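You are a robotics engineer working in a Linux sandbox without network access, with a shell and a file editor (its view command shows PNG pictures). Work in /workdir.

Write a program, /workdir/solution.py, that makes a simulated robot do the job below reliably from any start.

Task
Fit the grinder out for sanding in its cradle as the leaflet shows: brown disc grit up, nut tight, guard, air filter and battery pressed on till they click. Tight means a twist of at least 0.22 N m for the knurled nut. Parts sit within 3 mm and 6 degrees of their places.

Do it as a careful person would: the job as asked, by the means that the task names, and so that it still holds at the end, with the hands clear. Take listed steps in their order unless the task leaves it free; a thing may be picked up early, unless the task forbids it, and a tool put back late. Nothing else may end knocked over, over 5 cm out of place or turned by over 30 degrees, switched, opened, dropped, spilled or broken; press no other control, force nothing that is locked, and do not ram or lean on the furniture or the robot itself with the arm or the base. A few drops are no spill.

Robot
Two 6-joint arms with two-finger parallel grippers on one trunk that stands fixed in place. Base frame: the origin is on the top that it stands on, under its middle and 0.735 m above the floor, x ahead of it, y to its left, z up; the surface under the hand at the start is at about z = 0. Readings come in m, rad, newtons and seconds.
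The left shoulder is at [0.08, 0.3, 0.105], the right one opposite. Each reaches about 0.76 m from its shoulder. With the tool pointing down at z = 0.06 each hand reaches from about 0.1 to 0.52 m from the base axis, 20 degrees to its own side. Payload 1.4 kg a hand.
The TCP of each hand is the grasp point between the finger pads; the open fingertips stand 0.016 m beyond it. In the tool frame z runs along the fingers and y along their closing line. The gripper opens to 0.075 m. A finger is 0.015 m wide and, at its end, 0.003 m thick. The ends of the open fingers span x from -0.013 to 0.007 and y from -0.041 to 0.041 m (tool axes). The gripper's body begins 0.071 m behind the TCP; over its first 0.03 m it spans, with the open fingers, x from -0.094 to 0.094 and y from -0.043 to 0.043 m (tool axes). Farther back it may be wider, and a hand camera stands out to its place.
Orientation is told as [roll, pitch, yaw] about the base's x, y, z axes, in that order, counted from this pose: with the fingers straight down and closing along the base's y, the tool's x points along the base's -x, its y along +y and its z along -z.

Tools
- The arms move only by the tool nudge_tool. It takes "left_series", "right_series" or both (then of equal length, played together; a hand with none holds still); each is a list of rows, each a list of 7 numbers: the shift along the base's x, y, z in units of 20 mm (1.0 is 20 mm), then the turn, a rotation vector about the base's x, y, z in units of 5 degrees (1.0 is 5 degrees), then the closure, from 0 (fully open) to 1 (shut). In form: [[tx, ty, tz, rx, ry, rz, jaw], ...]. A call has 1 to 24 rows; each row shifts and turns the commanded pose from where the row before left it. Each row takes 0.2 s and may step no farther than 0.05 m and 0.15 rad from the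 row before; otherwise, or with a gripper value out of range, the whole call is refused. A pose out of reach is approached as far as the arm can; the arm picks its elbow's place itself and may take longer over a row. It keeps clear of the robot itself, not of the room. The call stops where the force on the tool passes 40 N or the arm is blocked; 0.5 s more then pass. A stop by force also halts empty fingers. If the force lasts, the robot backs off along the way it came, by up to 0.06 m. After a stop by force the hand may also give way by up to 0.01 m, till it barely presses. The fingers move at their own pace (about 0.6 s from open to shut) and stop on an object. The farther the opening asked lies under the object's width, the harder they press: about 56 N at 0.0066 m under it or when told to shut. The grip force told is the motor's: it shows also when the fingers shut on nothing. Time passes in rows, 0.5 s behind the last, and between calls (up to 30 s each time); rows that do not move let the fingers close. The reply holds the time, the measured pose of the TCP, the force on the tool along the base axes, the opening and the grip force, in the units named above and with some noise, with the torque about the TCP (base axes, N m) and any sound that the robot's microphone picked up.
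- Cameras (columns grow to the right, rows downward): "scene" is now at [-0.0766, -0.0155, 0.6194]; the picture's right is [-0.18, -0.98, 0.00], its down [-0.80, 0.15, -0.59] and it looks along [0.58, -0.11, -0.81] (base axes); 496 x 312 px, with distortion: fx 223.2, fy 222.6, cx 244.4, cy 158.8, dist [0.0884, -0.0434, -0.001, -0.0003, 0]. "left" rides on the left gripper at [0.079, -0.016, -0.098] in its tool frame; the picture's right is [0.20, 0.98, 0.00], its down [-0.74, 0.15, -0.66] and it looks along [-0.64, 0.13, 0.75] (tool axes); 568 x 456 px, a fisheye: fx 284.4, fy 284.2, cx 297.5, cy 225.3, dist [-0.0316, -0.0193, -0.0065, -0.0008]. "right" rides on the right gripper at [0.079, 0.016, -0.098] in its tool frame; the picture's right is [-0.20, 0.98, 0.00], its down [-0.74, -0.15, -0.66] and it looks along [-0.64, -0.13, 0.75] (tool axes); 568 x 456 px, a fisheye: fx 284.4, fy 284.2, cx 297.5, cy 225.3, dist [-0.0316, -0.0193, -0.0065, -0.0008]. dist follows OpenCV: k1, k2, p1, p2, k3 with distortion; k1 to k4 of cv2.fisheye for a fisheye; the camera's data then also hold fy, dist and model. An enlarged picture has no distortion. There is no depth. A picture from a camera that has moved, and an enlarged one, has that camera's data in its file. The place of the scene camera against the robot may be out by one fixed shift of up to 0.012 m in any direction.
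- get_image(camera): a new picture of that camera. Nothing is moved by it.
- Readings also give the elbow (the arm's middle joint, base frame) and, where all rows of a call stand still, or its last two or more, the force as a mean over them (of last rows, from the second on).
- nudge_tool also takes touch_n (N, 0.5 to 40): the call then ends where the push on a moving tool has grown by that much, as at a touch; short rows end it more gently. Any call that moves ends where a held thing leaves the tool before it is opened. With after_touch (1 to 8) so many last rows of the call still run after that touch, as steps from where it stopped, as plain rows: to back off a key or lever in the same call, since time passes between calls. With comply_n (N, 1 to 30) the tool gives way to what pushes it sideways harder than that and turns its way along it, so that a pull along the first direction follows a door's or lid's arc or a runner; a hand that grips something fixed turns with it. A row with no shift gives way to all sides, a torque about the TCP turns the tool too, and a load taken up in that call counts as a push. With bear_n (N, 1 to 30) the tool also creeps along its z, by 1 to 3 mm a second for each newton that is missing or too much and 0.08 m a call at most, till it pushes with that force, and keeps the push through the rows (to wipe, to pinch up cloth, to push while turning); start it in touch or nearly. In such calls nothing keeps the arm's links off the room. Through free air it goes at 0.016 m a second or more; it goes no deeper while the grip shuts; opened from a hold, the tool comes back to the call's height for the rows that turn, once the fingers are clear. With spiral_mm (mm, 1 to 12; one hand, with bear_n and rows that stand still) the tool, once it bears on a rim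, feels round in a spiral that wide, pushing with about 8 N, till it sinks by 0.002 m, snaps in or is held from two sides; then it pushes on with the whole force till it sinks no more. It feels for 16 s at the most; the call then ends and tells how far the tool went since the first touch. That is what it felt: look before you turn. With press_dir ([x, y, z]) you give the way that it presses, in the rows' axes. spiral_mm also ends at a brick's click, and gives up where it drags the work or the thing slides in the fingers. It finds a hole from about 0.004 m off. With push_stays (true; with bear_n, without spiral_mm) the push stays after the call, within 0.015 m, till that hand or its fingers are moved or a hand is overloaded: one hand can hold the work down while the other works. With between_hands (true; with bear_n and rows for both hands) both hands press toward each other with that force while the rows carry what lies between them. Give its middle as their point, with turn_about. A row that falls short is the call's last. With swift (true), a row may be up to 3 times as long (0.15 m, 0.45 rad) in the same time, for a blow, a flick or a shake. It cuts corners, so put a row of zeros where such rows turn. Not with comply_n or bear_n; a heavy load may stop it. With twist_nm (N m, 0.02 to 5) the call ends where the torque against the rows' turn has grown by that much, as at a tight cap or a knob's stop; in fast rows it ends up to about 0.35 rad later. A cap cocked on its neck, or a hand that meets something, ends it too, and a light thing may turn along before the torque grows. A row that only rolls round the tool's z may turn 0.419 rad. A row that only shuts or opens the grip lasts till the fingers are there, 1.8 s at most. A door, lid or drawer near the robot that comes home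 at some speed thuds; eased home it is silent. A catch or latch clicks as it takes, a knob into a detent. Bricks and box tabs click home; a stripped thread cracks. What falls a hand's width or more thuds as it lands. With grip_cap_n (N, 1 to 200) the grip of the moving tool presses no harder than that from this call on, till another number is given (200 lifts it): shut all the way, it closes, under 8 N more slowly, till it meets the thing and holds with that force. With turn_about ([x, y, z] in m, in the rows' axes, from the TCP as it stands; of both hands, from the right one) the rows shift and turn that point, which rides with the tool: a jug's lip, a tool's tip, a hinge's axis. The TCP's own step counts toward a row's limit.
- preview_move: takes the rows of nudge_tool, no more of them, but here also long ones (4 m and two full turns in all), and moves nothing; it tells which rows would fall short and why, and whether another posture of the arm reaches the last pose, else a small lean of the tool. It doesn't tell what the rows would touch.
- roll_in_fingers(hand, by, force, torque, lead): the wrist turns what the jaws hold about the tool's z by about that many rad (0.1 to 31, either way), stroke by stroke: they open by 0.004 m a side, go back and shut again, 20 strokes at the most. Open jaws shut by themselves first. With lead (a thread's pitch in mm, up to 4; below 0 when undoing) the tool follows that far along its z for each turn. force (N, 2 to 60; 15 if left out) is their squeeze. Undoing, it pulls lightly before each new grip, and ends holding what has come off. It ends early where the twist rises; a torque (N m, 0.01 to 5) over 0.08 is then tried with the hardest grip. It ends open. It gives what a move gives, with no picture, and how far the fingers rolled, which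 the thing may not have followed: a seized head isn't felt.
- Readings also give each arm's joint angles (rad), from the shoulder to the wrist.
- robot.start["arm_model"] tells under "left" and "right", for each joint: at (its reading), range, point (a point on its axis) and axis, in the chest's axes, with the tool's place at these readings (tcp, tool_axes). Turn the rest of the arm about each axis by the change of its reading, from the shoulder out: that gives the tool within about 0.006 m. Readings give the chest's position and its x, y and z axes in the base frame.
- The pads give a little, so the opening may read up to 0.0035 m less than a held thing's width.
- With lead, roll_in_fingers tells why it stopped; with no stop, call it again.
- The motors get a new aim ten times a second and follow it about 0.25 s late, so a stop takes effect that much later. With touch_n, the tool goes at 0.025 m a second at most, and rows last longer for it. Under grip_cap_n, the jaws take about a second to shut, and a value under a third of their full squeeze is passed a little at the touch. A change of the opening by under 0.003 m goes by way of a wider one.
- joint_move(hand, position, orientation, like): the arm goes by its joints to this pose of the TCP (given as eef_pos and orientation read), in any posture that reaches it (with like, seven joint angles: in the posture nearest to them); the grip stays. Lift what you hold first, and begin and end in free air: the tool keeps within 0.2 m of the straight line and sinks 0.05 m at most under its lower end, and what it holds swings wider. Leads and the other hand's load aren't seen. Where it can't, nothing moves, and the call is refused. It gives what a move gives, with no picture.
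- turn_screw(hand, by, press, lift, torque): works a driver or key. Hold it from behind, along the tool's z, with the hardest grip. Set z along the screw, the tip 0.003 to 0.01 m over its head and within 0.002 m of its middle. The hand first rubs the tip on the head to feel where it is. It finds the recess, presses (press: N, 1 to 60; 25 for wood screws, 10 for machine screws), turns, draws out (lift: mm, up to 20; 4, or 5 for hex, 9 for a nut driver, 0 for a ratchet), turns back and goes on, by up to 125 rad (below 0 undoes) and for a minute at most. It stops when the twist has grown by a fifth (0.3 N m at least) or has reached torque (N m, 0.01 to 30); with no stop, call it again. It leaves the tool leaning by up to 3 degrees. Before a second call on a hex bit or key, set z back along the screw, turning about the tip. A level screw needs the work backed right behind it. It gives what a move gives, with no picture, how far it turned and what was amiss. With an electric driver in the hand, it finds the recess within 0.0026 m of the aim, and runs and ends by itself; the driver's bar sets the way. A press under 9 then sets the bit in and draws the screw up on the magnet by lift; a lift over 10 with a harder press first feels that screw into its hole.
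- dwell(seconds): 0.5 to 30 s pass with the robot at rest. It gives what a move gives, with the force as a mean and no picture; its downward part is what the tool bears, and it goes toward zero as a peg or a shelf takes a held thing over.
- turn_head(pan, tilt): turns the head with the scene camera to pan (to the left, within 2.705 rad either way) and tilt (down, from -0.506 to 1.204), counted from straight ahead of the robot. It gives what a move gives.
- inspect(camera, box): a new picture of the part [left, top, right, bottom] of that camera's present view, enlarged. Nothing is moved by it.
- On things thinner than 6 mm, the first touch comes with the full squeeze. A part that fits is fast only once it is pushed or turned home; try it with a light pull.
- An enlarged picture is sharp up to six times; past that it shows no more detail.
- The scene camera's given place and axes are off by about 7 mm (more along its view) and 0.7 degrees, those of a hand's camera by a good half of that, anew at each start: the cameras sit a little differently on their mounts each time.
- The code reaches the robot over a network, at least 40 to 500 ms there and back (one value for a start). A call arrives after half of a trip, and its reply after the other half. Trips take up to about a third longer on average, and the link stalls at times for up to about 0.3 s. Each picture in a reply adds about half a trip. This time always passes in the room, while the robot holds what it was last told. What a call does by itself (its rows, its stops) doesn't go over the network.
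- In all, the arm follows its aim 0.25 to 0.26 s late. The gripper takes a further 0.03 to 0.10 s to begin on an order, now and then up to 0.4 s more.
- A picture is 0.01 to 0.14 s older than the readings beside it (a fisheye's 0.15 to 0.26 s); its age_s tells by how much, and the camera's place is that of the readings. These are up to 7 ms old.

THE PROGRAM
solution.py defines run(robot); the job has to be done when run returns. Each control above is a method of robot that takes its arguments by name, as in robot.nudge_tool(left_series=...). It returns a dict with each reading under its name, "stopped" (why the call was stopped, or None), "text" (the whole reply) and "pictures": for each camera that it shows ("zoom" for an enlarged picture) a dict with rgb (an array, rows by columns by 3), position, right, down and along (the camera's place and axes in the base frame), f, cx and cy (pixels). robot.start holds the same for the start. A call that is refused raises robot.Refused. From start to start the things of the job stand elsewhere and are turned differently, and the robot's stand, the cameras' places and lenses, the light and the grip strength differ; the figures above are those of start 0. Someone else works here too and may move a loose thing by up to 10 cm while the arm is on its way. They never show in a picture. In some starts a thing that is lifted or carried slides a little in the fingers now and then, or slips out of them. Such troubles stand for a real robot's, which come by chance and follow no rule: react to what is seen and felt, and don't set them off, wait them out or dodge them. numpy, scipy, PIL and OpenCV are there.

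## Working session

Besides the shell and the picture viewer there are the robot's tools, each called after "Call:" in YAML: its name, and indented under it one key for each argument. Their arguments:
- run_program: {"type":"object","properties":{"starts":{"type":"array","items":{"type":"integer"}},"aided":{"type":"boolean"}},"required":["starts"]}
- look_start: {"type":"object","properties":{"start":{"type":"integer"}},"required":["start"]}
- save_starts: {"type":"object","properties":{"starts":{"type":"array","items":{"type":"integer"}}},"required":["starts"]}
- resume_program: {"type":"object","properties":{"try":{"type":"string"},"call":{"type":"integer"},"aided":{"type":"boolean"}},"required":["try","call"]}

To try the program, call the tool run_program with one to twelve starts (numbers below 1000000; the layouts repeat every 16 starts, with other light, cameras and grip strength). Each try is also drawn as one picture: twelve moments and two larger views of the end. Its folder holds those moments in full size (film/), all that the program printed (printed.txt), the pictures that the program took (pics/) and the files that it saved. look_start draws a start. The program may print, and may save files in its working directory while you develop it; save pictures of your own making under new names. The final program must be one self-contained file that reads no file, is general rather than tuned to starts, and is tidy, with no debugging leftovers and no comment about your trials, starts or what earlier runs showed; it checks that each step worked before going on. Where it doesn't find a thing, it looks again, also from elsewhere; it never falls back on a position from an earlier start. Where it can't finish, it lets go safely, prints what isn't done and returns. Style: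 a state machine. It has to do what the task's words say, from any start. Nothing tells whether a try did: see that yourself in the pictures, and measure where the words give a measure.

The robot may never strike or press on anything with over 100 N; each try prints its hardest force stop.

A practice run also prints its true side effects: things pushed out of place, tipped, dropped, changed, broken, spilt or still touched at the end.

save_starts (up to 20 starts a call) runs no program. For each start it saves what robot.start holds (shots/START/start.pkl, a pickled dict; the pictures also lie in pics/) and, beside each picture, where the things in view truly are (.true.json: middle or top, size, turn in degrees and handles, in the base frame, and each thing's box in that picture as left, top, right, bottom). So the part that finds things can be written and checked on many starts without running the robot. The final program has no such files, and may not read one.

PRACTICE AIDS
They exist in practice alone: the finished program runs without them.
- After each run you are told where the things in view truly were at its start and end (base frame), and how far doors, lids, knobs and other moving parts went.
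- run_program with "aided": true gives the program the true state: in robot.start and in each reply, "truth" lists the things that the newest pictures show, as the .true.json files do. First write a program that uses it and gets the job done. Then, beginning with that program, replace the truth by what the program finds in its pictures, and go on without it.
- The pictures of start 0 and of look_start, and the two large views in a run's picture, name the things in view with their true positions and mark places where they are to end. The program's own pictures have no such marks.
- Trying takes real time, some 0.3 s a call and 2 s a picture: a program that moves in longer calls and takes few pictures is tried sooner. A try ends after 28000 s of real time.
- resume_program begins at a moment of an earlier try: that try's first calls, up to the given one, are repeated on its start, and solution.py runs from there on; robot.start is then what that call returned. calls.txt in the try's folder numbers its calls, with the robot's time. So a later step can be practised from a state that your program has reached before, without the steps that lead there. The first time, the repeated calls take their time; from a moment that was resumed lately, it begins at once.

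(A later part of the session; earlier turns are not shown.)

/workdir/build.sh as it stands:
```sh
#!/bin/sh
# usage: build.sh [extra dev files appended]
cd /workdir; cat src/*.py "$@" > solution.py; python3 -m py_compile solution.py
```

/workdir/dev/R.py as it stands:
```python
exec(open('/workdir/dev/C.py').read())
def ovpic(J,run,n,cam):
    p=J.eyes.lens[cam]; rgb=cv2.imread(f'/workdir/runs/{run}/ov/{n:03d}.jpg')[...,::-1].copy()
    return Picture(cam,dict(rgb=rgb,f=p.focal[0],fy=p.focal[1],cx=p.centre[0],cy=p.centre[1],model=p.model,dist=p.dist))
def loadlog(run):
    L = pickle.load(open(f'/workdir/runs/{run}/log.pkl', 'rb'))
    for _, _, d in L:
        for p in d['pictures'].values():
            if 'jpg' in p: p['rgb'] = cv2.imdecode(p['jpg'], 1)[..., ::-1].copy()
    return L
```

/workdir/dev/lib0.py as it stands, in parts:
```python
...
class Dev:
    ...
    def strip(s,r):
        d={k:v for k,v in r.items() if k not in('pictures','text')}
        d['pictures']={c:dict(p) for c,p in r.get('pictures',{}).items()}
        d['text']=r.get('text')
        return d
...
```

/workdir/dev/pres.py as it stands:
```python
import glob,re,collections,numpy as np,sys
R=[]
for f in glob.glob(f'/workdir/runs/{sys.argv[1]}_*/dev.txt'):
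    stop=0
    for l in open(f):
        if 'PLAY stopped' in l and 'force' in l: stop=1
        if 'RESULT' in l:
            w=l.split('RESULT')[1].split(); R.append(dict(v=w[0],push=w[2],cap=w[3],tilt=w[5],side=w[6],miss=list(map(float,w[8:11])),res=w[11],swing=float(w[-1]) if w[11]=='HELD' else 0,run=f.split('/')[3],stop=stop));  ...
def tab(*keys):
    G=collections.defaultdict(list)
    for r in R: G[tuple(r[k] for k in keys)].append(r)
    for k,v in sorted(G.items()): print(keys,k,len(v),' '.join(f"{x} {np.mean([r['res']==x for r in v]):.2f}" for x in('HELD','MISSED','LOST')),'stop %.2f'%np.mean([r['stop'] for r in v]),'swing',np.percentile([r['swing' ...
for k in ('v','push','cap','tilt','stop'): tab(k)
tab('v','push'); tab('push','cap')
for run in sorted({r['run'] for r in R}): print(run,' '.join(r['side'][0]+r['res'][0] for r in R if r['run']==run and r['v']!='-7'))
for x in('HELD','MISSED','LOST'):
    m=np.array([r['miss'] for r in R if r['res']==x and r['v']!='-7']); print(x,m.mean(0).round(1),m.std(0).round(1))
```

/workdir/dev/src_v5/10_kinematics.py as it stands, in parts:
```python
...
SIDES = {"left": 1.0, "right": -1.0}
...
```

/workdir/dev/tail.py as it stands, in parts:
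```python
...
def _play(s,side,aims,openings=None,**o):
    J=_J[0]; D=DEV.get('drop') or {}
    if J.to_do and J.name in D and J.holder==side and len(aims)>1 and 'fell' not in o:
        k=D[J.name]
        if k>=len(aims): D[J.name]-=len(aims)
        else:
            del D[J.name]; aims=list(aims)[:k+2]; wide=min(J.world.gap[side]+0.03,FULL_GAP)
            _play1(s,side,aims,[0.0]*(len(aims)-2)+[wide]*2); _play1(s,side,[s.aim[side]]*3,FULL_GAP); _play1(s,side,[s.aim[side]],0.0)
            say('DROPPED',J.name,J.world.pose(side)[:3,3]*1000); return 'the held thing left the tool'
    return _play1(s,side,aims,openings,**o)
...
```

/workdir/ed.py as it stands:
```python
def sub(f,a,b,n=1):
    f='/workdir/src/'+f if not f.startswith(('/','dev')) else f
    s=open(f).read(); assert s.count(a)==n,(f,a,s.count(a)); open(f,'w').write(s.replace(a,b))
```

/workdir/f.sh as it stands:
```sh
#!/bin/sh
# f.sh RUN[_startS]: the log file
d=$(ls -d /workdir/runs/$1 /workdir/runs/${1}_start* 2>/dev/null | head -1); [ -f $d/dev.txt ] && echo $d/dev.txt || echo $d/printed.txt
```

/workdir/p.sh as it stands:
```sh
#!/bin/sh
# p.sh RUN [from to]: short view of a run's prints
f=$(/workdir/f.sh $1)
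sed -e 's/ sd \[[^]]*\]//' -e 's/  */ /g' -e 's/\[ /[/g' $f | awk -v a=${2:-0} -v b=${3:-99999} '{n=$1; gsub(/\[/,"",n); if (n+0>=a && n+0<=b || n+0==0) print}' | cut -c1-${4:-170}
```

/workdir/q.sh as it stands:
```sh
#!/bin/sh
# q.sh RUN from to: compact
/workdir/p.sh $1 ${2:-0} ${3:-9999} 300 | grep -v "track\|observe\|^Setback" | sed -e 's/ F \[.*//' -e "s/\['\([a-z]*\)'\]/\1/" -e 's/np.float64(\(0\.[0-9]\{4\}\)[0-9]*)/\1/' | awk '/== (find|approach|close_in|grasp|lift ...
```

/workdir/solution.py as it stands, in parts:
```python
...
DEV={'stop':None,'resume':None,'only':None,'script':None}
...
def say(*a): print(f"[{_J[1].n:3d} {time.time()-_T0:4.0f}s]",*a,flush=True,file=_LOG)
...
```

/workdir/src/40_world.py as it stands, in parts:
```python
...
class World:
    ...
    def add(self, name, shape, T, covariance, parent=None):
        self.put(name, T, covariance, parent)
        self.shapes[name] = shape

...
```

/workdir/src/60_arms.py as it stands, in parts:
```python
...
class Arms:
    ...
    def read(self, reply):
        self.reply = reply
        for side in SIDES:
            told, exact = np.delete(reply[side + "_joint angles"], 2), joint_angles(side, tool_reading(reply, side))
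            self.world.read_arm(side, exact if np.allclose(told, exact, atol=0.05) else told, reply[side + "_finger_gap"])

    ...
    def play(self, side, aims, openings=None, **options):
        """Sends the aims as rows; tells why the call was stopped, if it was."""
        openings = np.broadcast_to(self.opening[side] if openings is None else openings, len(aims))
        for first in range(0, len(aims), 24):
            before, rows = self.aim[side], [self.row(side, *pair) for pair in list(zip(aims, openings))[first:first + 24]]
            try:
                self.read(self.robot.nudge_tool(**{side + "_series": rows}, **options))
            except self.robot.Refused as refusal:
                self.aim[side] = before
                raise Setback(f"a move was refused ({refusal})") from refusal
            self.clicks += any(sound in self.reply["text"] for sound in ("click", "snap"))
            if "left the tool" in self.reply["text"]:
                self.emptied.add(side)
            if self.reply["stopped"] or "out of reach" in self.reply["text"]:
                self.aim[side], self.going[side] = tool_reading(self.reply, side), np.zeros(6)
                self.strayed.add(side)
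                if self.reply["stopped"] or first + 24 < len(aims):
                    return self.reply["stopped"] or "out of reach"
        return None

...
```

```bash
cd /workdir && sed -n 200,392p src/70_eyes.py; python3 - <<'EOF'
exec(open('/workdir/dev/R.py').read())
L=loadlog('048_start187')
r=[x for x in L if 'left the tool' in x[2]['text']][0]
print(r[2]['text']); print(r[2]['stopped'])
EOF
```

```text
    def refute(self, name):
        self.refuted.append((name, self.world.pose(name)))
        self.lose(name)

    def doubt(self, name, T):
        """By how much a pose is marked down for those like it that have been refuted."""
        return 0.08 * sum(name == thing and norm((T - R)[:3, 3]) < 0.025 and T[:3, 2] @ R[:3, 2] > 0.8 for thing, R in self.refuted)

    def drop_taken_cells(self):
        """No part can have its middle right next to another thing's foot."""
        for name, shape in self.world.shapes.items():
            cells = carry(inverse(self.world.pose(name)), TABLE[self.unseen] + 0.005 * EZ)
            self.unseen[self.unseen] = shape.distance(cells, 0.02) > 0.012

    def find_leaflet(self, picture, white):
        """Its foot is the near edge of the large white patches at the back of the table."""
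        X, shown = self.in_view(picture, TABLE)
        mask = (picture.value_at(white, picture.project(X)) > 0.5) & shown & (TABLE[..., 0] > 0.4)
        _, labels, sizes, _ = cv2.connectedComponentsWithStats(mask.astype(np.uint8))
        mask &= sizes[labels, cv2.CC_STAT_AREA] > 80
        columns = np.flatnonzero(mask.any(0))
        if len(columns) < 30:
            return
        edge = TABLE[mask.argmax(0)[columns], columns]
        yaw = min(np.arange(-20, 21) * DEG, key=lambda a: np.median(
            np.abs((depth := edge @ turn(2, a)[:3, 0]) - np.percentile(depth, 30))))
        depth, across = (edge @ turn(2, yaw)[:3, :2]).T
        front = np.percentile(depth, 30)
        across = across[np.abs(depth - front) < 0.03]
        foot = turn(2, yaw) @ shift(front - CELL, (across.min() + across.max()) / 2)
        width = LEAFLET_WIDTH + abs(LEAFLET_WIDTH - np.ptp(across))
        self.world.add("leaflet", leaflet_shape(width / MM + 15), foot, spread(0.1, 0.1))

    def spots(self, picture, colours, kind):
        """The places at which the thing's colour patches, at its best yaw, stand out most."""
        shares = np.ones((len(kind.yaws), *TABLE.shape[:2]), np.float32)
        patches = [(colour, points) for colour, points, facing in kind.shape.patches if facing[2] > 0 or not facing.any()]
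        for (colour, points), where_hidden in zip(patches, (0, 0.25, 0.25)):
            share, heights = np.zeros_like(shares), (points[:, 2] / 0.015).round()
            for points_there in (points[heights == height] for height in set(heights)):
                X, shown = self.in_view(picture, TABLE + (kind.level + points_there[:, 2].mean()) * EZ)
                layer = np.where(shown & BENCH, picture.value_at(colours[colour], picture.project(X)), where_hidden)
                layer = np.pad(cv2.GaussianBlur(layer, (0, 0), 0.7), 40)
                for k, yaw in enumerate(kind.yaws):
                    for i, j in 40 + (carry(turn(2, yaw), points_there)[:, :2] / CELL).round().astype(int):
                        share[k] += layer[i:i + len(TABLE), j:j + TABLE.shape[1]] / len(points)
            shares *= (share + 0.05) ** (1 / len(patches))
        return peaks_of(shares.max(0), kind.shape)[:4 if kind.symmetry else 15]

    def spots_on_plates(self, name):
        """On the grey plates under the arms no colour stands out, so all their places near a lost thing are tried."""
        spots = TABLE[::4, ::4][ARM_PLATES[::4, ::4]]
        return list(spots[norm(spots[:, :2] - self.lost_at.get(name, np.inf), axis=1) < 0.12])

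    def blots(self, picture, colours, shape):
        """The points of the table behind patches of a shape's colours that no known thing accounts for."""
        share = np.zeros(TABLE.shape[:2], np.float32)
        for colour in {patch[0] for patch in shape.patches}:
            unlike = [name for name, known in self.world.shapes.items()
                      if name != "leaflet" and all(patch[0] != colour for patch in known.patches)]
            X, shown = self.in_view(picture, TABLE, unlike)
            share = np.maximum(share, picture.value_at(colours[colour], picture.project(X)) * (shown & BENCH))
        return peaks_of(cv2.GaussianBlur(share, (0, 0), 0.35 * shape.reach / CELL), shape)[:4 if shape.reach > 0.04 else 8]

    @staticmethod
    def colour_shares(picture, colours, shape, T, hidden, steps):
        """For each colour patch that faces the camera, with the shape at pose T in its frame, and each shift: the share that shows."""
        shares = []
        for colour, patch in shape.patches_toward(inverse(T)[:3, 3]):
            patch = patch[~hidden(carry(T, patch))]
            X = carry(T, patch + steps[:, None])
            shares.append(picture.value_at(colours[colour], picture.project(X)).sum(1) / max(1, len(patch)))
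        return np.array(shares or [0 * steps[:, 0]])

    def lays(self, picture, colours, shape, poses, reach):
        """Shifts each of the poses across the table to where it best explains colours and edges; returns the best."""
        view = self.world.eye(picture.camera)
        hidden = self.world.hider(view, own=picture.camera)
        grid = np.array(lattice(*[np.linspace(-reach, reach, 15)] * 2, [0.0]))
        scores, poses = np.zeros(len(poses)), np.array(poses)
        for k, T in enumerate(poses):
            u, normals, rates = picture.edges_of(shape, inverse(view) @ T, hidden, most=120)
            if len(u) < 25:
                continue
            blur, steps = 2.5 if reach / 7 * norm(rates[:, :, :2], axis=1).mean() < 5 else 4.0, grid @ T[:3, :3]
            edges = picture.edge_match(u + np.einsum("nai,ki->kna", rates[:, :, :3], steps), normals, blur)
            shares = self.colour_shares(picture, colours, shape, inverse(view) @ T, hidden, steps)
            score = np.where(shares[0] > 0.3, edges + 0.3 * shares[0] + 0.15 * shares[1:].sum(0), 0)
            scores[k], poses[k] = score.max(), T @ shift(*steps[score.argmax()])
        alike = np.einsum("aij,bij->ab", poses[:, :3, :3], poses[:, :3, :3]) > 1 + 2 * np.cos(25 * DEG)
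        peaks = (scores >= (alike * scores).max(1)) & (scores > 0.75 * scores.max())
        return [(scores[k], poses[k]) for k in np.argsort(-scores) if peaks[k]]

    def rate(self, world, picture, colours, name):
        """Fits a thing of that world to the picture and tells how well it fits; zero if it does not."""
        shape, fit = world.shapes[name], world.observe(picture, name)
        T = world.relative(name, picture.camera + " camera")[0]
        whole = picture.edges_of(shape, T, lambda X: np.zeros(len(X), bool))[0]
        hidden = world.hider(world.eye(picture.camera), (name,), picture.camera)
        shares = self.colour_shares(picture, colours, shape, T, hidden, np.zeros((1, 3)))[:, 0]
        if fit.quality < GOOD_FIT or fit.count < max(30, 0.45 * len(whole)) or shares[0] < 0.3:
            return 0.0
        return fit.quality + 0.3 * shares.mean()

    def rate_fallen(self, world, picture, colours, name):
        """Like rate. It speaks against a pose if the part's colour goes on past its outline, if it leans or lies
        far from where the part was lost, and if it has been refuted."""
        rating = self.rate(world, picture, colours, name)
        if not rating:
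            return 0.0
        shape, T, seen = world.shapes[name], world.pose(name), world.relative(name, picture.camera + " camera")[0]
        outline = cv2.convexHull(picture.project(carry(seen, shape.skin)).astype(np.float32))[:, 0]
        colour = colours[shape.patches_toward(inverse(seen)[:3, 3])[0][0]]
        overflow = np.mean(picture.value_at(colour, 1.25 * outline - 0.25 * outline.mean(0)) ** 3)
        oddness = 0 if lean_of(T) < 12 * DEG else 0.04 if np.abs(T[2, 2 * shape.is_round:3]).max() > 0.98 else 0.07
        strayed = max(0, norm(T[:2, 3] - self.lost_at.get(name, T[:2, 3])) - 0.2)
        return rating - 0.5 * overflow - oddness - 0.25 * strayed - self.doubt(name, T)

    def on_stand(self, name):
        """The guess that the part lies on its stand, if it has one."""
        if name + " stand" not in self.world.shapes:
            return []
        T = self.world.pose(name + " stand") @ shift(z=STAND_TOP)
        return [Guess(SURE_FIND, T, spread(2, 1.5), carry(T, KINDS[name].shape.skin))]

    def fallen_poses(self, camera, kind, spot):
        """Sets of poses on the line of sight to a spot: on the table, and on the first thing that this line meets."""
        eye, shape = self.world.eye(camera)[:3, 3], kind.shape
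        line = spot + np.outer(np.arange(0, 0.18, 0.004), (eye - spot) / eye[2])
        met = line[room_at(line, self.world.placed()) < 0, 2]
        turns = kind.attitudes @ shift(*-shape.middle)
        heights = -carry(turns, shape.skin)[..., 2].min(1)
        return [[shift(*spot + (eye - spot) / eye[2] * max(height, ground + heights.min())) @ T for T, height in zip(turns, heights)]
                for ground in {0.0, *met[met > 0.02][-1:]}]

    def guesses(self, picture, colours, name):
        kind, guesses = KINDS[name], []
        spots = self.blots(picture, colours, kind.shape) + self.spots_on_plates(name)[::3]
        lays = [lay for spot in spots for poses in self.fallen_poses(picture.camera, kind, spot)
                for lay in self.lays(picture, colours, kind.shape, poses, 0.021)[:8]]
        for _, T in sorted(lays, key=lambda lay: -lay[0])[:16]:
            world = self.world.copy()
            for turns in (14, 6):
                world.put_guessed(picture.camera, name, kind.shape, T, turns)
                rating, T = self.rate_fallen(world, picture, colours, name), world.pose(name)
            if rating > FAIR_GUESS:
                covariance = world.covariance[world.slot[name], world.slot[name]]
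                guesses.append(Guess(rating, T, covariance, carry(T, kind.shape.skin), world.eye(picture.camera)[:3, 3]))
        return sorted(guesses, key=lambda guess: -guess.rating)

    def confirm(self, picture, colours, name, guesses):
        """Adds the part to the world if one of the guesses from another picture fits this one too; tells whether one does."""
        shape, others = KINDS[name].shape, self.world.placed()
        props = np.vstack([carry(T, thing.skin) for thing, T in others])

        def rated(world, guess):
            world.add(name, shape, guess.pose, 2 * guess.covariance + spread(1, 1))
            rating, skin = self.rate_fallen(world, picture, colours, name), carry(world.pose(name), shape.skin)
            from_props = max(0, room_at(props, [(shape, world.pose(name))]).min())
            from_touch = abs(min(room_at(skin, others).min(), skin[:, 2].min(), from_props))
            return rating - 15 * max(0, from_touch - 0.005)

        ratings = [rated(self.world.copy(), guess) for guess in guesses]
        if max(ratings, default=0) > FAIR_GUESS:
            rated(self.world, max(zip(ratings, guesses), key=lambda pair: 2 * pair[0] + pair[1].rating)[1])
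            self.world.rest_if_flat(name)
        return name in self.world.shapes

    def find(self, picture, colours, name):
        world, kind, best = self.world, KINDS[name], (0.0, None)
        world.forget(name)
        for spot in self.spots(picture, colours, kind) + self.spots_on_plates(name):
            if best[0] < SURE_FIND:
                for _, T in self.lays(picture, colours, kind.shape, shift(*spot[:2], kind.level) @ turn(2, kind.yaws), 0.014)[:3]:
                    twin = world.copy()
                    twin.put_seen(picture.camera, name, kind.shape, T)
                    best = max(best, (self.rate(twin, picture, colours, name) - self.doubt(name, T), T), key=lambda pair: pair[0])
        if best[0] < FAIR_FIND:
            return
        world.put_seen(picture.camera, name, kind.shape, best[1])
        world.observe(picture, name)
        if name == "grinder":
            world.loosen(name, spread((0, 0, 0.2), (0.7, 0.2, 0)))
            world.add("cradle", cradle_shape(), np.eye(4), spread((6, 1.5, 0.3), (0.5, 0.3, 0.6)), name)
            world.observe(picture, "cradle")
            world.attach("cradle", None)
        elif kind.level:
            world.add(name + " stand", stand_shape(), shift(z=-kind.level), spread((1, 1, 0.1), 0.1), name)
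            world.attach(name + " stand", None)


clock: 393.2
left_eef_pos: [0.5096, 0.3085, 0.0275]
left_orientation: [0.045, -0.606, -0.246]
left_force: [-2.3, -0.3, 1.5]
left_wrist_torque: [-0.02, 0.04, -0.02]
left_finger_gap: 0.0418
left_gripper_force: 0.1
left_joint angles: [-0.04, 0.382, 0.0, 1.834, 0.328, 1.452, -0.236]
left_elbow: [0.1779, 0.3057, 0.3507]
right_eef_pos: [0.3548, -0.4551, 0.4012]
right_orientation: [-0.014, -1.054, -0.489]
right_force: [-0.2, -0.1, 0.6]
right_wrist_torque: [0.0, -0.03, 0.06]
right_finger_gap: 0.0499
right_gripper_force: 0.2
right_joint angles: [-0.471, -0.143, 0.0, 1.091, 1.141, 1.6, 0.009]
right_elbow: [0.045, -0.2935, 0.3612]
left joints allow a turn about the tool's z of: [1.745, -2.269]
chest position: [0.0001, 0.0002, 0.1051]
chest axes: [[1.0, 0.0, 0.0], [0.0, 1.0, 0.0], [0.0, 0.0, 1.0]]
head pan, tilt: [-0.002, 0.951]
stopped in row 4 (left hand): the held thing left the tool; the commanded pose is now the measured one
stopped in row 4 (left hand): the held thing left the tool; the commanded pose is now the measured one
```

```bash
cd /workdir && cat > /tmp/e.py <<'EOF'
from ed import sub
sub('60_arms.py','''            if "left the tool" in self.reply["text"]:
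                self.emptied.add(side)
''','''            self.emptied |= {hand for hand in SIDES if f"({hand} hand): the held thing left" in self.reply["text"]}
''')
EOF
PYTHONPATH=. python3 /tmp/e.py; sed -i "s/say('DROPPED',J.name,/s.emptied.add(side); say('DROPPED',J.name,/" dev/tail.py
python3 - <<'EOF'
import glob,collections
C=collections.Counter()
for f in glob.glob('runs/04[67]_*/dev.txt'):
    st=0
    for l in open(f):
        if 'left the tool' in l: st=1
        if 'take ' in l and 'miss' in l: st=0
        if 'RESULT' in l:
            r=[x for x in('HELD','LOST','MISSED') if x in l][0]; C[r,st]+=1
            if r=='HELD' and st: print(f,l.strip())
            st=0
print(C)
EOF
./p.sh 048_start180 150 280 | grep -v "track\|settle" | cut -c1-170 | tail -50
```

```text
runs/047_start12/dev.txt [143  352s] RESULT 1.5 57 3 p41 tilt 32 left miss 1.2 -0.1 0.2 HELD 43.1 swing 1
runs/047_start12/dev.txt [255  567s] RESULT 1.5 57 7 p42 tilt 32 left miss 1.4 -2.3 -0.2 HELD 42.8 swing 1
runs/047_start12/dev.txt [339  790s] RESULT 1.5 57 3 p42 tilt 32 left miss 1.2 1.3 0.6 HELD 43.1 swing 1
runs/047_start4/dev.txt [ 94  207s] RESULT 1.5 57 3 p42 tilt 39 left miss 1.5 -1.7 -0.4 HELD 43.4 swing 2
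runs/047_start4/dev.txt [135  292s] RESULT 1.5 57 3 p41 tilt 39 left miss -1.0 1.8 -0.9 HELD 43.2 swing 2
runs/047_start4/dev.txt [504 1148s] RESULT 1.5 57 7 p42 tilt 32 left miss 1.1 1.0 -3.0 HELD 45.4 swing 1
runs/047_start0/dev.txt [237  495s] RESULT 1.5 57 3 p42 tilt 32 right miss -0.5 0.3 0.0 HELD 43.1 swing 1
runs/047_start0/dev.txt [332  710s] RESULT 1.5 57 3 p42 tilt 32 right miss 2.3 -0.1 0.5 HELD 42.6 swing 1
runs/047_start0/dev.txt [358  783s] RESULT 1.5 57 3 p42 tilt 39 right miss -0.0 2.0 0.4 HELD 41.7 swing 11
runs/047_start0/dev.txt [412  912s] RESULT 1.5 57 3 p41 tilt 32 right miss 0.0 0.1 -0.0 HELD 42.8 swing 1
runs/047_start0/dev.txt [477 1076s] RESULT 1.5 57 3 p41 tilt 32 right miss -0.2 0.9 0.1 HELD 42.4 swing 1
runs/047_start0/dev.txt [491 1106s] RESULT 1.5 57 7 p42 tilt 39 right miss -0.7 -0.2 0.3 HELD 43.1 swing 3
runs/047_start10/dev.txt [117  298s] RESULT 1.5 57 7 p42 tilt 39 right miss 0.7 -1.2 -0.2 HELD 43.2 swing 2
runs/047_start10/dev.txt [131  323s] RESULT 1.5 57 7 p41 tilt 39 right miss 0.4 -0.7 -0.1 HELD 42.8 swing 1
runs/047_start10/dev.txt [150  360s] RESULT 1.5 57 3 p41 tilt 32 left miss 1.9 0.1 0.9 HELD 42.7 swing 0
runs/047_start10/dev.txt [307  735s] RESULT 1.5 57 7 p41 tilt 32 right miss 2.5 4.0 -0.4 HELD 42.7 swing 2
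runs/047_start10/dev.txt [376  946s] RESULT 1.5 57 3 p42 tilt 32 right miss -0.3 -0.6 -0.3 HELD 43.4 swing 1
runs/047_start2/dev.txt [ 56  151s] RESULT 1.5 57 7 p42 tilt 32 left miss 0.0 -0.0 -0.9 HELD 42.6 swing 1
runs/047_start2/dev.txt [109  259s] RESULT 1.5 57 7 p42 tilt 32 left miss 1.2 0.9 -0.1 HELD 42.9 swing 0
runs/047_start2/dev.txt [201  430s] RESULT 1.5 57 3 p41 tilt 39 left miss 0.5 -0.1 0.4 HELD 42.8 swing 2
runs/047_start6/dev.txt [109  260s] RESULT 1.5 57 7 p42 tilt 32 left miss 1.4 -0.4 -1.4 HELD 43.2 swing 3
runs/047_start6/dev.txt [252  494s] RESULT 1.5 57 7 p42 tilt 39 left miss 2.6 -0.5 0.1 HELD 43.1 swing 3
runs/047_start6/dev.txt [283  544s] RESULT 1.5 57 3 p42 tilt 32 left miss 0.4 1.1 0.6 HELD 43.1 swing 1
runs/047_start5/dev.txt [ 68  185s] RESULT 1.5 57 3 p41 tilt 32 right miss 1.5 -0.6 -0.1 HELD 43.1 swing 1
runs/047_start5/dev.txt [189  443s] RESULT 1.5 57 3 p41 tilt 39 right miss -0.2 -0.6 -0.2 HELD 42.7 swing 1
runs/047_start5/dev.txt [400  978s] RESULT 1.5 57 7 p42 tilt 32 left miss 0.1 0.4 0.3 HELD 43.1 swing 1
runs/047_start5/dev.txt [443 1094s] RESULT 1.5 57 7 p41 tilt 32 left miss -1.1 -0.2 0.1 HELD 42.9 swing 0
runs/047_start15/dev.txt [ 74  202s] RESULT 1.5 57 7 p42 tilt 39 left miss 2.2 -2.5 1.6 HELD 43.5 swing 2
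runs/047_start15/dev.txt [105  266s] RESULT 1.5 57 3 p42 tilt 32 right miss 1.0 0.9 0.4 HELD 43.2 swing 1
runs/047_start15/dev.txt [192  420s] RESULT 1.5 57 7 p42 tilt 32 right miss -1.4 0.5 -0.6 HELD 43.4 swing 1
runs/047_start15/dev.txt [242  517s] RESULT 1.5 57 7 p41 tilt 32 left miss 0.1 -3.3 1.5 HELD 43.0 swing 2
runs/047_start15/dev.txt [281  601s] RESULT 1.5 57 7 7 tilt 32 left miss 0.5 0.2 1.2 HELD 43.4 swing 2
runs/047_start15/dev.txt [333  743s] RESULT 1.5 57 7 12 tilt 32 left miss -0.2 0.5 1.1 HELD 42.7 swing 1
runs/047_start15/dev.txt [387  878s] RESULT 1.5 57 7 p41 tilt 32 left miss -0.4 -1.3 1.1 HELD 42.6 swing 1
runs/047_start15/dev.txt [415  948s] RESULT 1.5 57 7 p41 tilt 32 left miss 0.2 0.0 0.9 HELD 42.6 swing 1
runs/047_start15/dev.txt [468 1071s] RESULT 1.5 57 3 p41 tilt 39 left miss -0.1 -1.0 0.9 HELD 42.8 swing 0
runs/047_start15/dev.txt [506 1163s] RESULT 1.5 57 3 p41 tilt 39 left miss 0.6 -1.1 1.3 HELD 42.5 swing 1
runs/047_start14/dev.txt [ 91  235s] RESULT 1.5 57 7 p42 tilt 32 right miss 0.7 -0.2 2.2 HELD 43.1 swing 2
runs/047_start14/dev.txt [237  521s] RESULT 1.5 57 3 p41 tilt 39 left miss 2.7 0.4 -0.4 HELD 42.3 swing 2
runs/047_start14/dev.txt [340  818s] RESULT 1.5 57 3 22>5 tilt 39 left miss 0.7 -0.4 0.3 HELD 43.1 swing 1
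Counter({('MISSED', 0): 181, ('LOST', 1): 174, ('HELD', 0): 161, ('LOST', 0): 88, ('HELD', 1): 40, ('MISSED', 1): 25})
[150 443s] SETBACK the disc was not found
[150 443s] == take_stock ['disc'] left TRUE [427. 220. 47.] z-10 tilt 68 yaw -111.0 gap 74.8 F [-7.6 3. -4. ]
[150 443s] == find ['disc'] left TRUE [427. 220. 47.] z-10 tilt 68 yaw -111.0 gap 74.8 F [-7.6 3. -4. ]
[162 476s] about left True grinder:0.64/711 cradle:0.68/545 blue disc:0.84/79 nut:0.68/99 d [-1.2 -0.5 0.5] [-0.1 -0.2 -0.6]
[164 485s] about left True grinder:0.69/389 cradle:0.64/326 filter:0.69/80 d [-0.1 -0.3 -2.7] [0.2 0.4 -0.1]
[166 496s] about left True grinder:0.68/201 blue disc:0.87/39 filter:0.72/118 d [0.4 -0.2 -0.8] [0.3 -0.5 0.3]
[169 507s] about right False grinder:0.42/402 cradle:0.57/191 blue disc:0.78/21 battery:0.40/225 filter:0.64/134 nut:0.45/15 d [0. 0. 0.] [0. 0. 0.]
[172 521s] about left True blue disc:0.86/104 d [-0.5 -0. -0.8] [0.1 -0.2 -0.1]
[175 533s] about right False battery:0.44/225 filter:0.79/56 nut:0.77/119 d [0. 0. 0.] [0. 0. 0.]
[178 548s] about left True blue disc:0.86/104 d [0.2 -0.2 -1.8] [0.3 -0.2 0.1]
[178 548s] SETBACK the disc was not found
[178 548s] == take_stock ['disc'] left TRUE [427. 220. 47.] z-10 tilt 68 yaw -111.0 gap 74.8 F [4.2 -1. 1.3]
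[178 548s] == find ['disc'] left TRUE [427. 220. 47.] z-10 tilt 68 yaw -111.0 gap 74.8 F [4.2 -1. 1.3]
[190 579s] about left True blue disc:0.86/104 d [-0.2 -0.1 -0.6] [0.2 -0.1 -0. ]
[193 588s] about right True grinder:0.76/443 cradle:0.76/237 battery:0.72/125 d [-0.2 3. -1.6] [-0.9 -0.7 0.2]
[196 598s] about left True grinder:0.67/353 cradle:0.68/331 blue disc:0.86/104 d [-0. -0.5 -0.7] [-0.1 0.4 -0.4]
[199 607s] about right False cradle:0.59/119 battery:0.50/254 filter:0.67/133 d [0. 0. 0.] [0. 0. 0.]
[202 623s] about left True grinder:0.70/362 battery:0.79/173 filter:0.68/45 nut:0.79/54 d [0. 0.4 -0.8] [0.2 0.3 0.3]
[202 623s] observe left disc q0.86 n88 d [1.6 -4.3 -8. ] [0.4 -6.6 -0. ]
[202 623s] == approach ['disc'] left TRUE [427. 220. 47.] z-10 tilt 68 yaw -111.0 gap 74.8 F [-4.5 1.8 -3.5]
[204 629s] about left True grinder:0.57/493 cradle:0.61/257 disc:0.30/104 battery:0.67/109 d [-1.2 0. -2.9] [0.5 0.9 -0.5]
[204 629s] SETBACK the brown disc is no longer where it was
[204 629s] == take_stock ['disc'] left TRUE [427. 220. 47.] z-10 tilt 68 yaw -111.0 gap 26.7 F [-8.1 5.2 -4.3]
[204 629s] == find ['disc'] left TRUE [427. 220. 47.] z-10 tilt 68 yaw -111.0 gap 26.7 F [-8.1 5.2 -4.3]
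[213 647s] about right True grinder:0.77/324 cradle:0.77/212 d [-0.4 1.7 -0.6] [-0.6 -0.5 0.1]
[217 659s] about left True grinder:0.75/194 battery:0.80/179 filter:0.78/128 nut:0.79/35 d [2. -0.9 -0.4] [0.5 0.5 0.4]
[219 666s] about left True blue disc:0.86/104 d [-0.3 -0. -1.1] [0. -0.1 -0.1]
[219 667s] SETBACK the disc was not found
[219 667s] == take_stock ['disc'] left TRUE [427. 220. 47.] z-10 tilt 68 yaw -111.0 gap 75.0 F [-1.1 0.8 2. ]
[219 667s] == find ['disc'] left TRUE [427. 220. 47.] z-10 tilt 68 yaw -111.0 gap 75.0 F [-1.1 0.8 2. ]
[228 681s] about right True grinder:0.58/627 cradle:0.78/340 filter:0.79/143 d [2.1 -0.6 1.2] [-1.2 -0.7 0.2]
[231 691s] about left True grinder:0.63/394 cradle:0.67/391 blue disc:0.84/85 nut:0.67/107 d [-0.4 -1. 1.1] [-0.6 0.1 -0.4]
[234 702s] about right True grinder:0.76/441 cradle:0.74/254 battery:0.69/100 d [-0.4 1.8 -1. ] [-0.4 -0.5 -0.2]
[236 708s] about right True grinder:0.67/374 cradle:0.68/192 battery:0.75/264 filter:0.75/131 nut:0.77/36 d [0. 1.3 -0.9] [-1. -0.5 0.1]
[239 721s] about left True blue disc:0.86/104 d [-0.1 0.2 -0.3] [-0.1 -0.1 -0. ]
[242 729s] about right True filter:0.71/85 d [1.9 1.3 -0.4] [-0.5 0.4 1. ]
[244 735s] about right True grinder:0.73/731 cradle:0.75/467 blue disc:0.86/74 battery:0.59/249 filter:0.78/142 d [-0.4 -0.2 -0.5] [-0. -0.6 -0.1]
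[247 747s] about left True blue disc:0.85/104 d [-0.8 -0.4 0. ] [0. -0.3 -0.4]
[247 747s] SETBACK the disc was not found
[247 747s] == take_stock ['disc'] left TRUE [427. 220. 47.] z-10 tilt 68 yaw -111.0 gap 75.0 F [0.5 4.7 1.8]
[247 747s] == find ['disc'] left TRUE [427. 220. 47.] z-10 tilt 68 yaw -111.0 gap 75.0 F [0.5 4.7 1.8]
[256 764s] about right True battery:0.77/94 filter:0.80/142 nut:0.78/125 d [1.1 1. 0.8] [-0.7 0.4 0.3]
[259 771s] about left True grinder:0.68/412 cradle:0.69/408 blue disc:0.85/34 d [-1.4 -0.4 0.6] [-0.2 -0. -0.5]
[261 779s] about left True grinder:0.70/381 cradle:0.63/326 filter:0.68/81 d [0.1 -0.4 -2.5] [0.2 0.3 -0.1]
[264 790s] about right True battery:0.68/253 filter:0.75/140 d [0.8 1.5 -0.5] [-0.5 -0.4 0.5]
[267 798s] about right True grinder:0.72/237 battery:0.70/139 filter:0.70/63 nut:0.78/123 d [-0.4 0.5 -0.2] [-0.2 0.2 -0.1]
[270 807s] about left True grinder:0.61/167 cradle:0.72/245 blue disc:0.85/100 nut:0.77/38 d [-0.6 -0.3 -1.5] [-0.2 0.5 -0.3]
[278 825s] about left True blue disc:0.85/104 d [-0.2 0.2 -1.5] [0.2 -0.2 -0.1]
[278 825s] SETBACK the disc was not found
[278 825s] == take_stock ['disc'] left TRUE [427. 220. 47.] z-10 tilt 68 yaw -111.0 gap 75.0 F [4.2 -1.4 2.6]
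```

```bash
cd /workdir && ./p.sh 047_start12 135 143 | cut -c1-190; ./p.sh 047_start15 66 74 | cut -c1-190; ./p.sh 048_start179 195 206 | cut -c1-190
```

```text
[0 0s] observe left left q0.86 n102 d [0.9 -3.5 -0.6] [-0.1 0.2 0.1]
[0 1s] observe right right q0.84 n102 d [2.4 -1.6 0.9] [0.4 0. -0. ]
[136 340s] track left disc q0.87 n104 d [1.3 0.4 -0.4] [0.1 0.1 0.1]
[137 342s] settle miss [-1.1 0.2 -3.4]
[138 343s] settle miss [-0.5 0.2 1.5]
[139 345s] take left shift 0.46 miss [-0.9 0.1 0.8]
[142 350s] PLAY stopped in row 5 (left hand): the held thing left the tool; the commanded pose is now the measured one ['stopped in row 5 (left hand): the held thing left
[142 350s] MISS 40 pace 0.012 free True held disc F 4
[143 352s] track left disc q0.77 n102 d [-4.5 1.8 12.5] [-0.4 -0.1 1.2]
[143 352s] RESULT 1.5 57 3 p41 tilt 32 left miss 1.2 -0.1 0.2 HELD 43.1 swing 1
[0 1s] observe left left q0.85 n101 d [-0.4 -1. 1.2] [-0. 0.1 0. ]
[0 1s] observe right right q0.86 n102 d [-2.4 -2.3 -0.3] [0.2 -0.1 0. ]
[66 185s] about left True grinder:0.71/226 cradle:0.69/391 disc:0.81/104 battery:0.76/111 guard:0.82/93 filter:0.82/135 nut:0.66/102 flange:0.72/64 d [0.5 -4.5 -0.8] [0.5
[66 186s] track left disc q0.81 n104 d [-0.1 0. 0.1] [0. 0. -0.]
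[68 190s] track left disc q0.81 n104 d [-0.9 0.6 0.5] [0.1 -0.1 0. ]
[69 191s] settle miss [0.2 0.9 0.7]
[70 194s] take left shift 0.36 miss [-2.7 -2.5 0.1]
[73 199s] PLAY stopped in row 6 (left hand): the held thing left the tool; the commanded pose is now the measured one ['stopped in row 6 (left hand): the held thing left 
[73 199s] MISS 38 pace 0.012 free True held disc F 6
[74 202s] track left disc q0.80 n101 d [13.1 1.7 -9.1] [0.3 0.4 2.2]
[74 202s] RESULT 1.5 57 7 p42 tilt 39 left miss 2.2 -2.5 1.6 HELD 43.5 swing 2
[0 0s] drops {'disc': 9}
[0 0s] == survey ['guard'] left TRUE [168. -156. 27.] z0 tilt 0 yaw 80.0 gap 74.7 F [0. -0.2 0.3]
[0 1s] observe left left q0.86 n102 d [-2.8 0.5 0.9] [-0.2 -0.1 0. ]
[0 2s] observe right right q0.83 n102 d [-1.8 -2.9 2.9] [0.3 0.1 0.1]
[196 657s] track left disc q0.81 n68 d [-0.7 0.2 -0.8] [0.3 0.3 -0. ]
[197 659s] settle miss [1.1 0.5 0.5]
[198 662s] take left shift 0.45 miss [0.2 1.2 2.4]
[198 662s] == grasp ['disc'] left TRUE [480. 208. 5.] z-1 tilt 5 yaw -99.0 gap 56.0 F [-5.3 -0.8 0. ]
[200 665s] == lift ['disc'] left TRUE [481. 209. 5.] z-1 tilt 5 yaw -99.0 gap 45.0 F [-3.5 0.4 8.9]
[202 671s] track left disc q0.82 n100 d [-1.8 0.9 3.7] [0.9 0.1 0.1]
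[202 671s] == set_aside ['disc'] left TRUE [479. 210. 53.] z46 tilt 6 yaw -99.0 gap 45.0 F [0.1 -0.9 -3. ]
[202 671s] == hand_over ['disc'] left TRUE [479. 210. 53.] z46 tilt 6 yaw -99.0 gap 45.0 F [0.1 -0.9 -3. ]
[204 680s] PLAY stopped in row 14 (left hand): the held thing left the tool; the commanded pose is now the measured one ['heard: thud', 'stopped in row 14 (left hand): th
[204 680s] MISS 448 pace 0.035 free True held disc F 6
[204 680s] SETBACK the arm was stopped on its way
[204 680s] == take_stock ['disc'] left TRUE [487. 300. 1.] z0 tilt 180 yaw 11.0 gap 44.9 F [-3.8 0.9 -5. ]
[206 684s] track left disc q0.14 n96 d [0. 0. 0.] [0. 0. 0.]
[206 684s] == find ['disc'] left TRUE [487. 300. 1.] z0 tilt 180 yaw 11.0 gap 42.0 F [-4.6 0.1 -7.6]
```

```bash
cd /workdir && python3 - <<'EOF'
s=open('dev/pres.py').read()
s=s.replace("    stop=0\n    for l in open(f):\n","    stop=left=0\n    for l in open(f):\n        if 'take ' in l and 'miss' in l: left=0\n        if 'left the tool' in l: left=1\n        if left: l=l.replace('HELD','LOST')\n")
open('dev/pres.py','w').write(s)
EOF
python3 dev/pres.py 047 | grep -v "^047"; python3 dev/pres.py 046 | grep -v "^046"; for s in 179 181 182 183 184 185 186 190 191 192; do echo == $s; ./q.sh 048_start$s 0 9999 | grep -A100 DROPPED | grep -E "SETBACK|DROPPED|take_stock|  take| take |hand_over|PLAY" | cut -c1-130; done
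```

```text
('v',) ('1.5',) 271 HELD 0.22 MISSED 0.13 LOST 0.65 stop 0.01 swing 2.0
('push',) ('3',) 145 HELD 0.21 MISSED 0.21 LOST 0.59 stop 0.00 swing 1.0
('push',) ('7',) 126 HELD 0.23 MISSED 0.05 LOST 0.72 stop 0.02 swing 2.0
('cap',) ('12',) 48 HELD 0.29 MISSED 0.10 LOST 0.60 stop 0.00 swing 2.0
('cap',) ('22>5',) 54 HELD 0.22 MISSED 0.41 LOST 0.37 stop 0.00 swing 2.0
('cap',) ('4',) 50 HELD 0.04 MISSED 0.14 LOST 0.82 stop 0.00 swing 0.0
('cap',) ('7',) 40 HELD 0.17 MISSED 0.05 LOST 0.78 stop 0.00 swing 1.0
('cap',) ('p41',) 44 HELD 0.27 MISSED 0.00 LOST 0.73 stop 0.05 swing 1.0
('cap',) ('p42',) 35 HELD 0.34 MISSED 0.00 LOST 0.66 stop 0.00 swing 2.6000000000000014
('tilt',) ('-32',) 11 HELD 0.27 MISSED 0.09 LOST 0.64 stop 0.00 swing 1.0
('tilt',) ('32',) 187 HELD 0.24 MISSED 0.12 LOST 0.64 stop 0.01 swing 2.0
('tilt',) ('39',) 70 HELD 0.14 MISSED 0.17 LOST 0.69 stop 0.01 swing 1.0
('tilt',) ('46',) 3 HELD 0.67 MISSED 0.00 LOST 0.33 stop 0.00 swing 1.8
('stop',) (0,) 269 HELD 0.22 MISSED 0.13 LOST 0.65 stop 0.00 swing 2.0
('stop',) (1,) 2 HELD 0.50 MISSED 0.00 LOST 0.50 stop 1.00 swing 0.9
('v', 'push') ('1.5', '3') 145 HELD 0.21 MISSED 0.21 LOST 0.59 stop 0.00 swing 1.0
('v', 'push') ('1.5', '7') 126 HELD 0.23 MISSED 0.05 LOST 0.72 stop 0.02 swing 2.0
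('push', 'cap') ('3', '12') 27 HELD 0.19 MISSED 0.15 LOST 0.67 stop 0.00 swing 1.0
('push', 'cap') ('3', '22>5') 29 HELD 0.17 MISSED 0.62 LOST 0.21 stop 0.00 swing 1.1999999999999993
('push', 'cap') ('3', '4') 25 HELD 0.00 MISSED 0.24 LOST 0.76 stop 0.00 swing 0.0
('push', 'cap') ('3', '7') 20 HELD 0.35 MISSED 0.10 LOST 0.55 stop 0.00 swing 2.0
('push', 'cap') ('3', 'p41') 27 HELD 0.26 MISSED 0.00 LOST 0.74 stop 0.00 swing 1.0
('push', 'cap') ('3', 'p42') 17 HELD 0.35 MISSED 0.00 LOST 0.65 stop 0.00 swing 3.0
('push', 'cap') ('7', '12') 21 HELD 0.43 MISSED 0.05 LOST 0.52 stop 0.00 swing 3.0
('push', 'cap') ('7', '22>5') 25 HELD 0.28 MISSED 0.16 LOST 0.56 stop 0.00 swing 2.6000000000000014
('push', 'cap') ('7', '4') 25 HELD 0.08 MISSED 0.04 LOST 0.88 stop 0.00 swing 0.0
('push', 'cap') ('7', '7') 20 HELD 0.00 MISSED 0.00 LOST 1.00 stop 0.00 swing 0.0
('push', 'cap') ('7', 'p41') 17 HELD 0.29 MISSED 0.00 LOST 0.71 stop 0.12 swing 1.4000000000000004
('push', 'cap') ('7', 'p42') 18 HELD 0.33 MISSED 0.00 LOST 0.67 stop 0.00 swing 2.0
HELD [ 0.3 -0.2 -0. ] [1.1 1.1 1.3]
MISSED [-1.7 -0.3 -3.1] [4.4 1.  7.1]
LOST [ 0.  -0.2 -0.3] [1.9 1.1 2.8]
('v',) ('-7',) 135 HELD 0.16 MISSED 0.52 LOST 0.32 stop 0.24 swing 3.0
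('v',) ('1.5',) 143 HELD 0.34 MISSED 0.32 LOST 0.34 stop 0.17 swing 3.0
('v',) ('2',) 120 HELD 0.27 MISSED 0.45 LOST 0.28 stop 0.19 swing 2.0
('push',) ('16',) 206 HELD 0.25 MISSED 0.42 LOST 0.33 stop 0.29 swing 3.0
('push',) ('9',) 192 HELD 0.27 MISSED 0.44 LOST 0.30 stop 0.10 swing 3.0
('cap',) ('200',) 198 HELD 0.21 MISSED 0.65 LOST 0.14 stop 0.28 swing 2.0
('cap',) ('22',) 200 HELD 0.30 MISSED 0.21 LOST 0.49 stop 0.12 swing 3.0
('tilt',) ('-32',) 30 HELD 0.17 MISSED 0.67 LOST 0.17 stop 0.00 swing 3.1000000000000014
('tilt',) ('32',) 244 HELD 0.27 MISSED 0.38 LOST 0.36 stop 0.19 swing 3.0
('tilt',) ('39',) 120 HELD 0.27 MISSED 0.45 LOST 0.28 stop 0.28 swing 3.0
('tilt',) ('46',) 4 HELD 0.00 MISSED 1.00 LOST 0.00 stop 0.00 swing 0.0
('stop',) (0,) 319 HELD 0.29 MISSED 0.42 LOST 0.29 stop 0.00 swing 3.0
('stop',) (1,) 79 HELD 0.14 MISSED 0.44 LOST 0.42 stop 1.00 swing 0.20000000000000284
('v', 'push') ('-7', '16') 75 HELD 0.12 MISSED 0.59 LOST 0.29 stop 0.32 swing 2.6000000000000085
('v', 'push') ('-7', '9') 60 HELD 0.22 MISSED 0.43 LOST 0.35 stop 0.13 swing 3.0
('v', 'push') ('1.5', '16') 76 HELD 0.36 MISSED 0.28 LOST 0.37 stop 0.25 swing 4.5
('v', 'push') ('1.5', '9') 67 HELD 0.31 MISSED 0.37 LOST 0.31 stop 0.07 swing 3.0
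('v', 'push') ('2', '16') 55 HELD 0.27 MISSED 0.38 LOST 0.35 stop 0.31 swing 2.0
('v', 'push') ('2', '9') 65 HELD 0.26 MISSED 0.51 LOST 0.23 stop 0.09 swing 2.0
('push', 'cap') ('16', '200') 100 HELD 0.19 MISSED 0.58 LOST 0.23 stop 0.42 swing 2.0
('push', 'cap') ('16', '22') 106 HELD 0.30 MISSED 0.26 LOST 0.43 stop 0.17 swing 4.0
('push', 'cap') ('9', '200') 98 HELD 0.23 MISSED 0.71 LOST 0.05 stop 0.14 swing 2.0
('push', 'cap') ('9', '22') 94 HELD 0.30 MISSED 0.15 LOST 0.55 stop 0.05 swing 3.0
HELD [0.4 0.2 0.1] [1.3 0.9 0.8]
MISSED [-0.3 -0.2  1.3] [2.4 1.2 4. ]
LOST [ 0.4 -0.   0.2] [0.9 0.8 0.5]
== 179
[172 601s] DROPPED disc [377.7 244.3 155.5]
[180 621s] SETBACK a move was refused (row 20 steps farther than a row can; nothing moved)
[180 621s] == take_stock disc left off [2.4 -23.8 25.8] lean 5.6 yaw 24.3 TRUE [479. 208. 5.] z-1 tilt 5 yaw -99.0 gap 0.0
[198 662s] take left shift 0.45 miss [0.2 1.2 2.4]
[202 671s] == hand_over disc left TRUE [479. 210. 53.] z46 tilt 6 yaw -99.0 gap 45.0
[204 680s] PLAY stopped in row 14 (left hand): the held thing left the tool; the commanded pose is now the measured one ['heard: t
[204 680s] SETBACK the arm was stopped on its way
[204 680s] == take_stock disc left TRUE [487. 300. 1.] z0 tilt 180 yaw 11.0 gap 44.9
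[223 717s] take left shift 0.47 miss [-1.8 0.8 1.9]
[227 726s] == hand_over disc left TRUE [489. 299. 51.] z50 tilt 179 yaw 9.0 gap 43.1
[236 764s] take right shift 1.00 miss [-1.1 0.2 -1.9]
[244 789s] == hand_over disc right TRUE [249. -54. 143.] z86 tilt 126 yaw 25.0 gap 0.2
[254 824s] take left direct 2.35 miss [-0.3 -0.1 -1.4]
== 181
[153 506s] DROPPED disc [403.8 284.5 176. ]
[153 506s] SETBACK the arm was stopped on its way
[153 506s] == take_stock disc left TRUE [438. 177. 11.] z-1 tilt 12 yaw -89.0 gap 0.0
[174 574s] take left shift 0.41 miss [-0.3 -1.4 1.7]
[178 585s] == hand_over disc left TRUE [439. 177. 58.] z46 tilt 12 yaw -89.0 gap 43.6
[188 628s] take right shift 1.00 miss [-1.7 0.6 -1.4]
[196 655s] == hand_over disc right TRUE [236. -95. 136.] z82 tilt 49 yaw -35.0 gap 0.4
[205 693s] take left direct 2.35 miss [-0.2 0.3 0.2]
== 182
[173 558s] DROPPED disc [397.7 277.4 163.3]
[174 562s] SETBACK the brown disc is not in the hand
[174 562s] == take_stock disc left TRUE [448. 181. 10.] z-1 tilt 10 yaw -88.0 gap 0.0
[191 612s] take left shift 0.46 miss [-1.1 0.6 2.7]
[195 621s] == hand_over disc left TRUE [451. 184. 58.] z47 tilt 11 yaw -87.0 gap 43.8
[205 662s] take right shift 1.00 miss [0.3 0.6 -0.7]
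[211 684s] == hand_over disc right TRUE [297. -106. 146.] z102 tilt 45 yaw -40.0 gap 0.4
[220 717s] take left direct 2.35 miss [-1. -0.1 0.2]
== 183
[185 639s] DROPPED disc [381.3 250.8 143.6]
[186 641s] SETBACK the brown disc is not in the hand
[186 641s] == take_stock disc left TRUE [484. 227. 5.] z-1 tilt 5 yaw -82.0 gap 0.0
[203 677s] take left shift 0.43 miss [1.2 1.4 -1.8]
[207 687s] == hand_over disc left TRUE [482. 228. 56.] z48 tilt 6 yaw -83.0 gap 44.9
[219 726s] take right direct 1.94 miss [0.5 -2.1 -1.1]
== 184
[139 421s] DROPPED disc [386.7 209.6 197.8]
[139 421s] SETBACK the arm was stopped on its way
[139 421s] == take_stock disc left TRUE [492. 225. 5.] z-1 tilt 5 yaw -91.0 gap 0.1
[156 478s] take left shift 0.43 miss [-2.3 -0.5 2.4]
[160 489s] == hand_over disc left TRUE [495. 223. 52.] z50 tilt 1 yaw -90.0 gap 43.7
[171 538s] take right direct 1.84 miss [1.2 -2.5 -1.5]
== 185
[172 605s] DROPPED disc [401.3 273.1 161.3]
[182 634s] SETBACK a move was refused (row 23 steps farther than a row can; nothing moved)
[182 634s] == take_stock disc left off [1.4 -25.4 26.2] lean 4.2 yaw 7.9 TRUE [430. 189. 31.] z-2 tilt 38 yaw -89.0 gap 0.0
[187 645s] SETBACK the brown disc is not in the hand
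[187 645s] == take_stock disc left off [2.4 -1.4 37.7] lean 7.0 yaw -15.6 TRUE [430. 189. 31.] z-2 tilt 38 yaw -89.0 gap 0.0
[207 692s] take left direct 0.73 miss [0.2 0. 1. ]
== 186
[163 584s] DROPPED disc [381.4 347.8 157. ]
[164 588s] SETBACK the brown disc is not in the hand
[164 588s] == take_stock disc left TRUE [484. 331. 5.] z0 tilt 5 yaw -94.0 gap 0.0
[183 641s] take left shift 0.45 miss [-0.2 0.8 3.1]
[187 651s] == hand_over disc left TRUE [484. 331. 53.] z46 tilt 7 yaw -96.0 gap 43.4
[200 705s] take right direct 1.80 miss [0.7 1. -1.2]
== 190
[180 670s] DROPPED disc [441.6 42.2 207.6]
[180 670s] SETBACK the arm was stopped on its way
[180 670s] == take_stock disc left TRUE [408. -10. 31.] z-11 tilt 38 yaw -69.0 gap 0.0
[198 715s] take left direct 0.60 miss [-0.4 -1.5 0.2]
== 191
[140 433s] DROPPED disc [426.4 88.5 190.8]
[140 433s] SETBACK the arm was stopped on its way
[140 433s] == take_stock disc left TRUE [399. -9. 31.] z-8 tilt 38 yaw -81.0 gap 0.0
[160 494s] take left direct 0.67 miss [-0.8 1.2 -0.2]
== 192
[136 433s] DROPPED disc [383.9 147.5 153.7]
[137 438s] SETBACK the brown disc is not in the hand
[137 438s] == take_stock disc left TRUE [502. 120. 1.] z0 tilt 180 yaw -116.0 gap 0.0
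[156 493s] take left shift 0.33 miss [0.5 -0.8 1. ]
[160 502s] == hand_over disc left TRUE [503. 121. 51.] z50 tilt 179 yaw -116.0 gap 43.6
[171 548s] take right direct 2.20 miss [-1.5 0.6 0. ]
```

```bash
cd /workdir && ./build.sh && python3 -c "import solution" && wc -l solution.py && python3 -m pyflakes solution.py 2>&1 | head; grep -c "DEV\|say(" solution.py; cp -r src dev/src_v6; cp solution.py dev/solution_v6.py
```

```text
2771 solution.py
python3.13: No module named pyflakes
0
```

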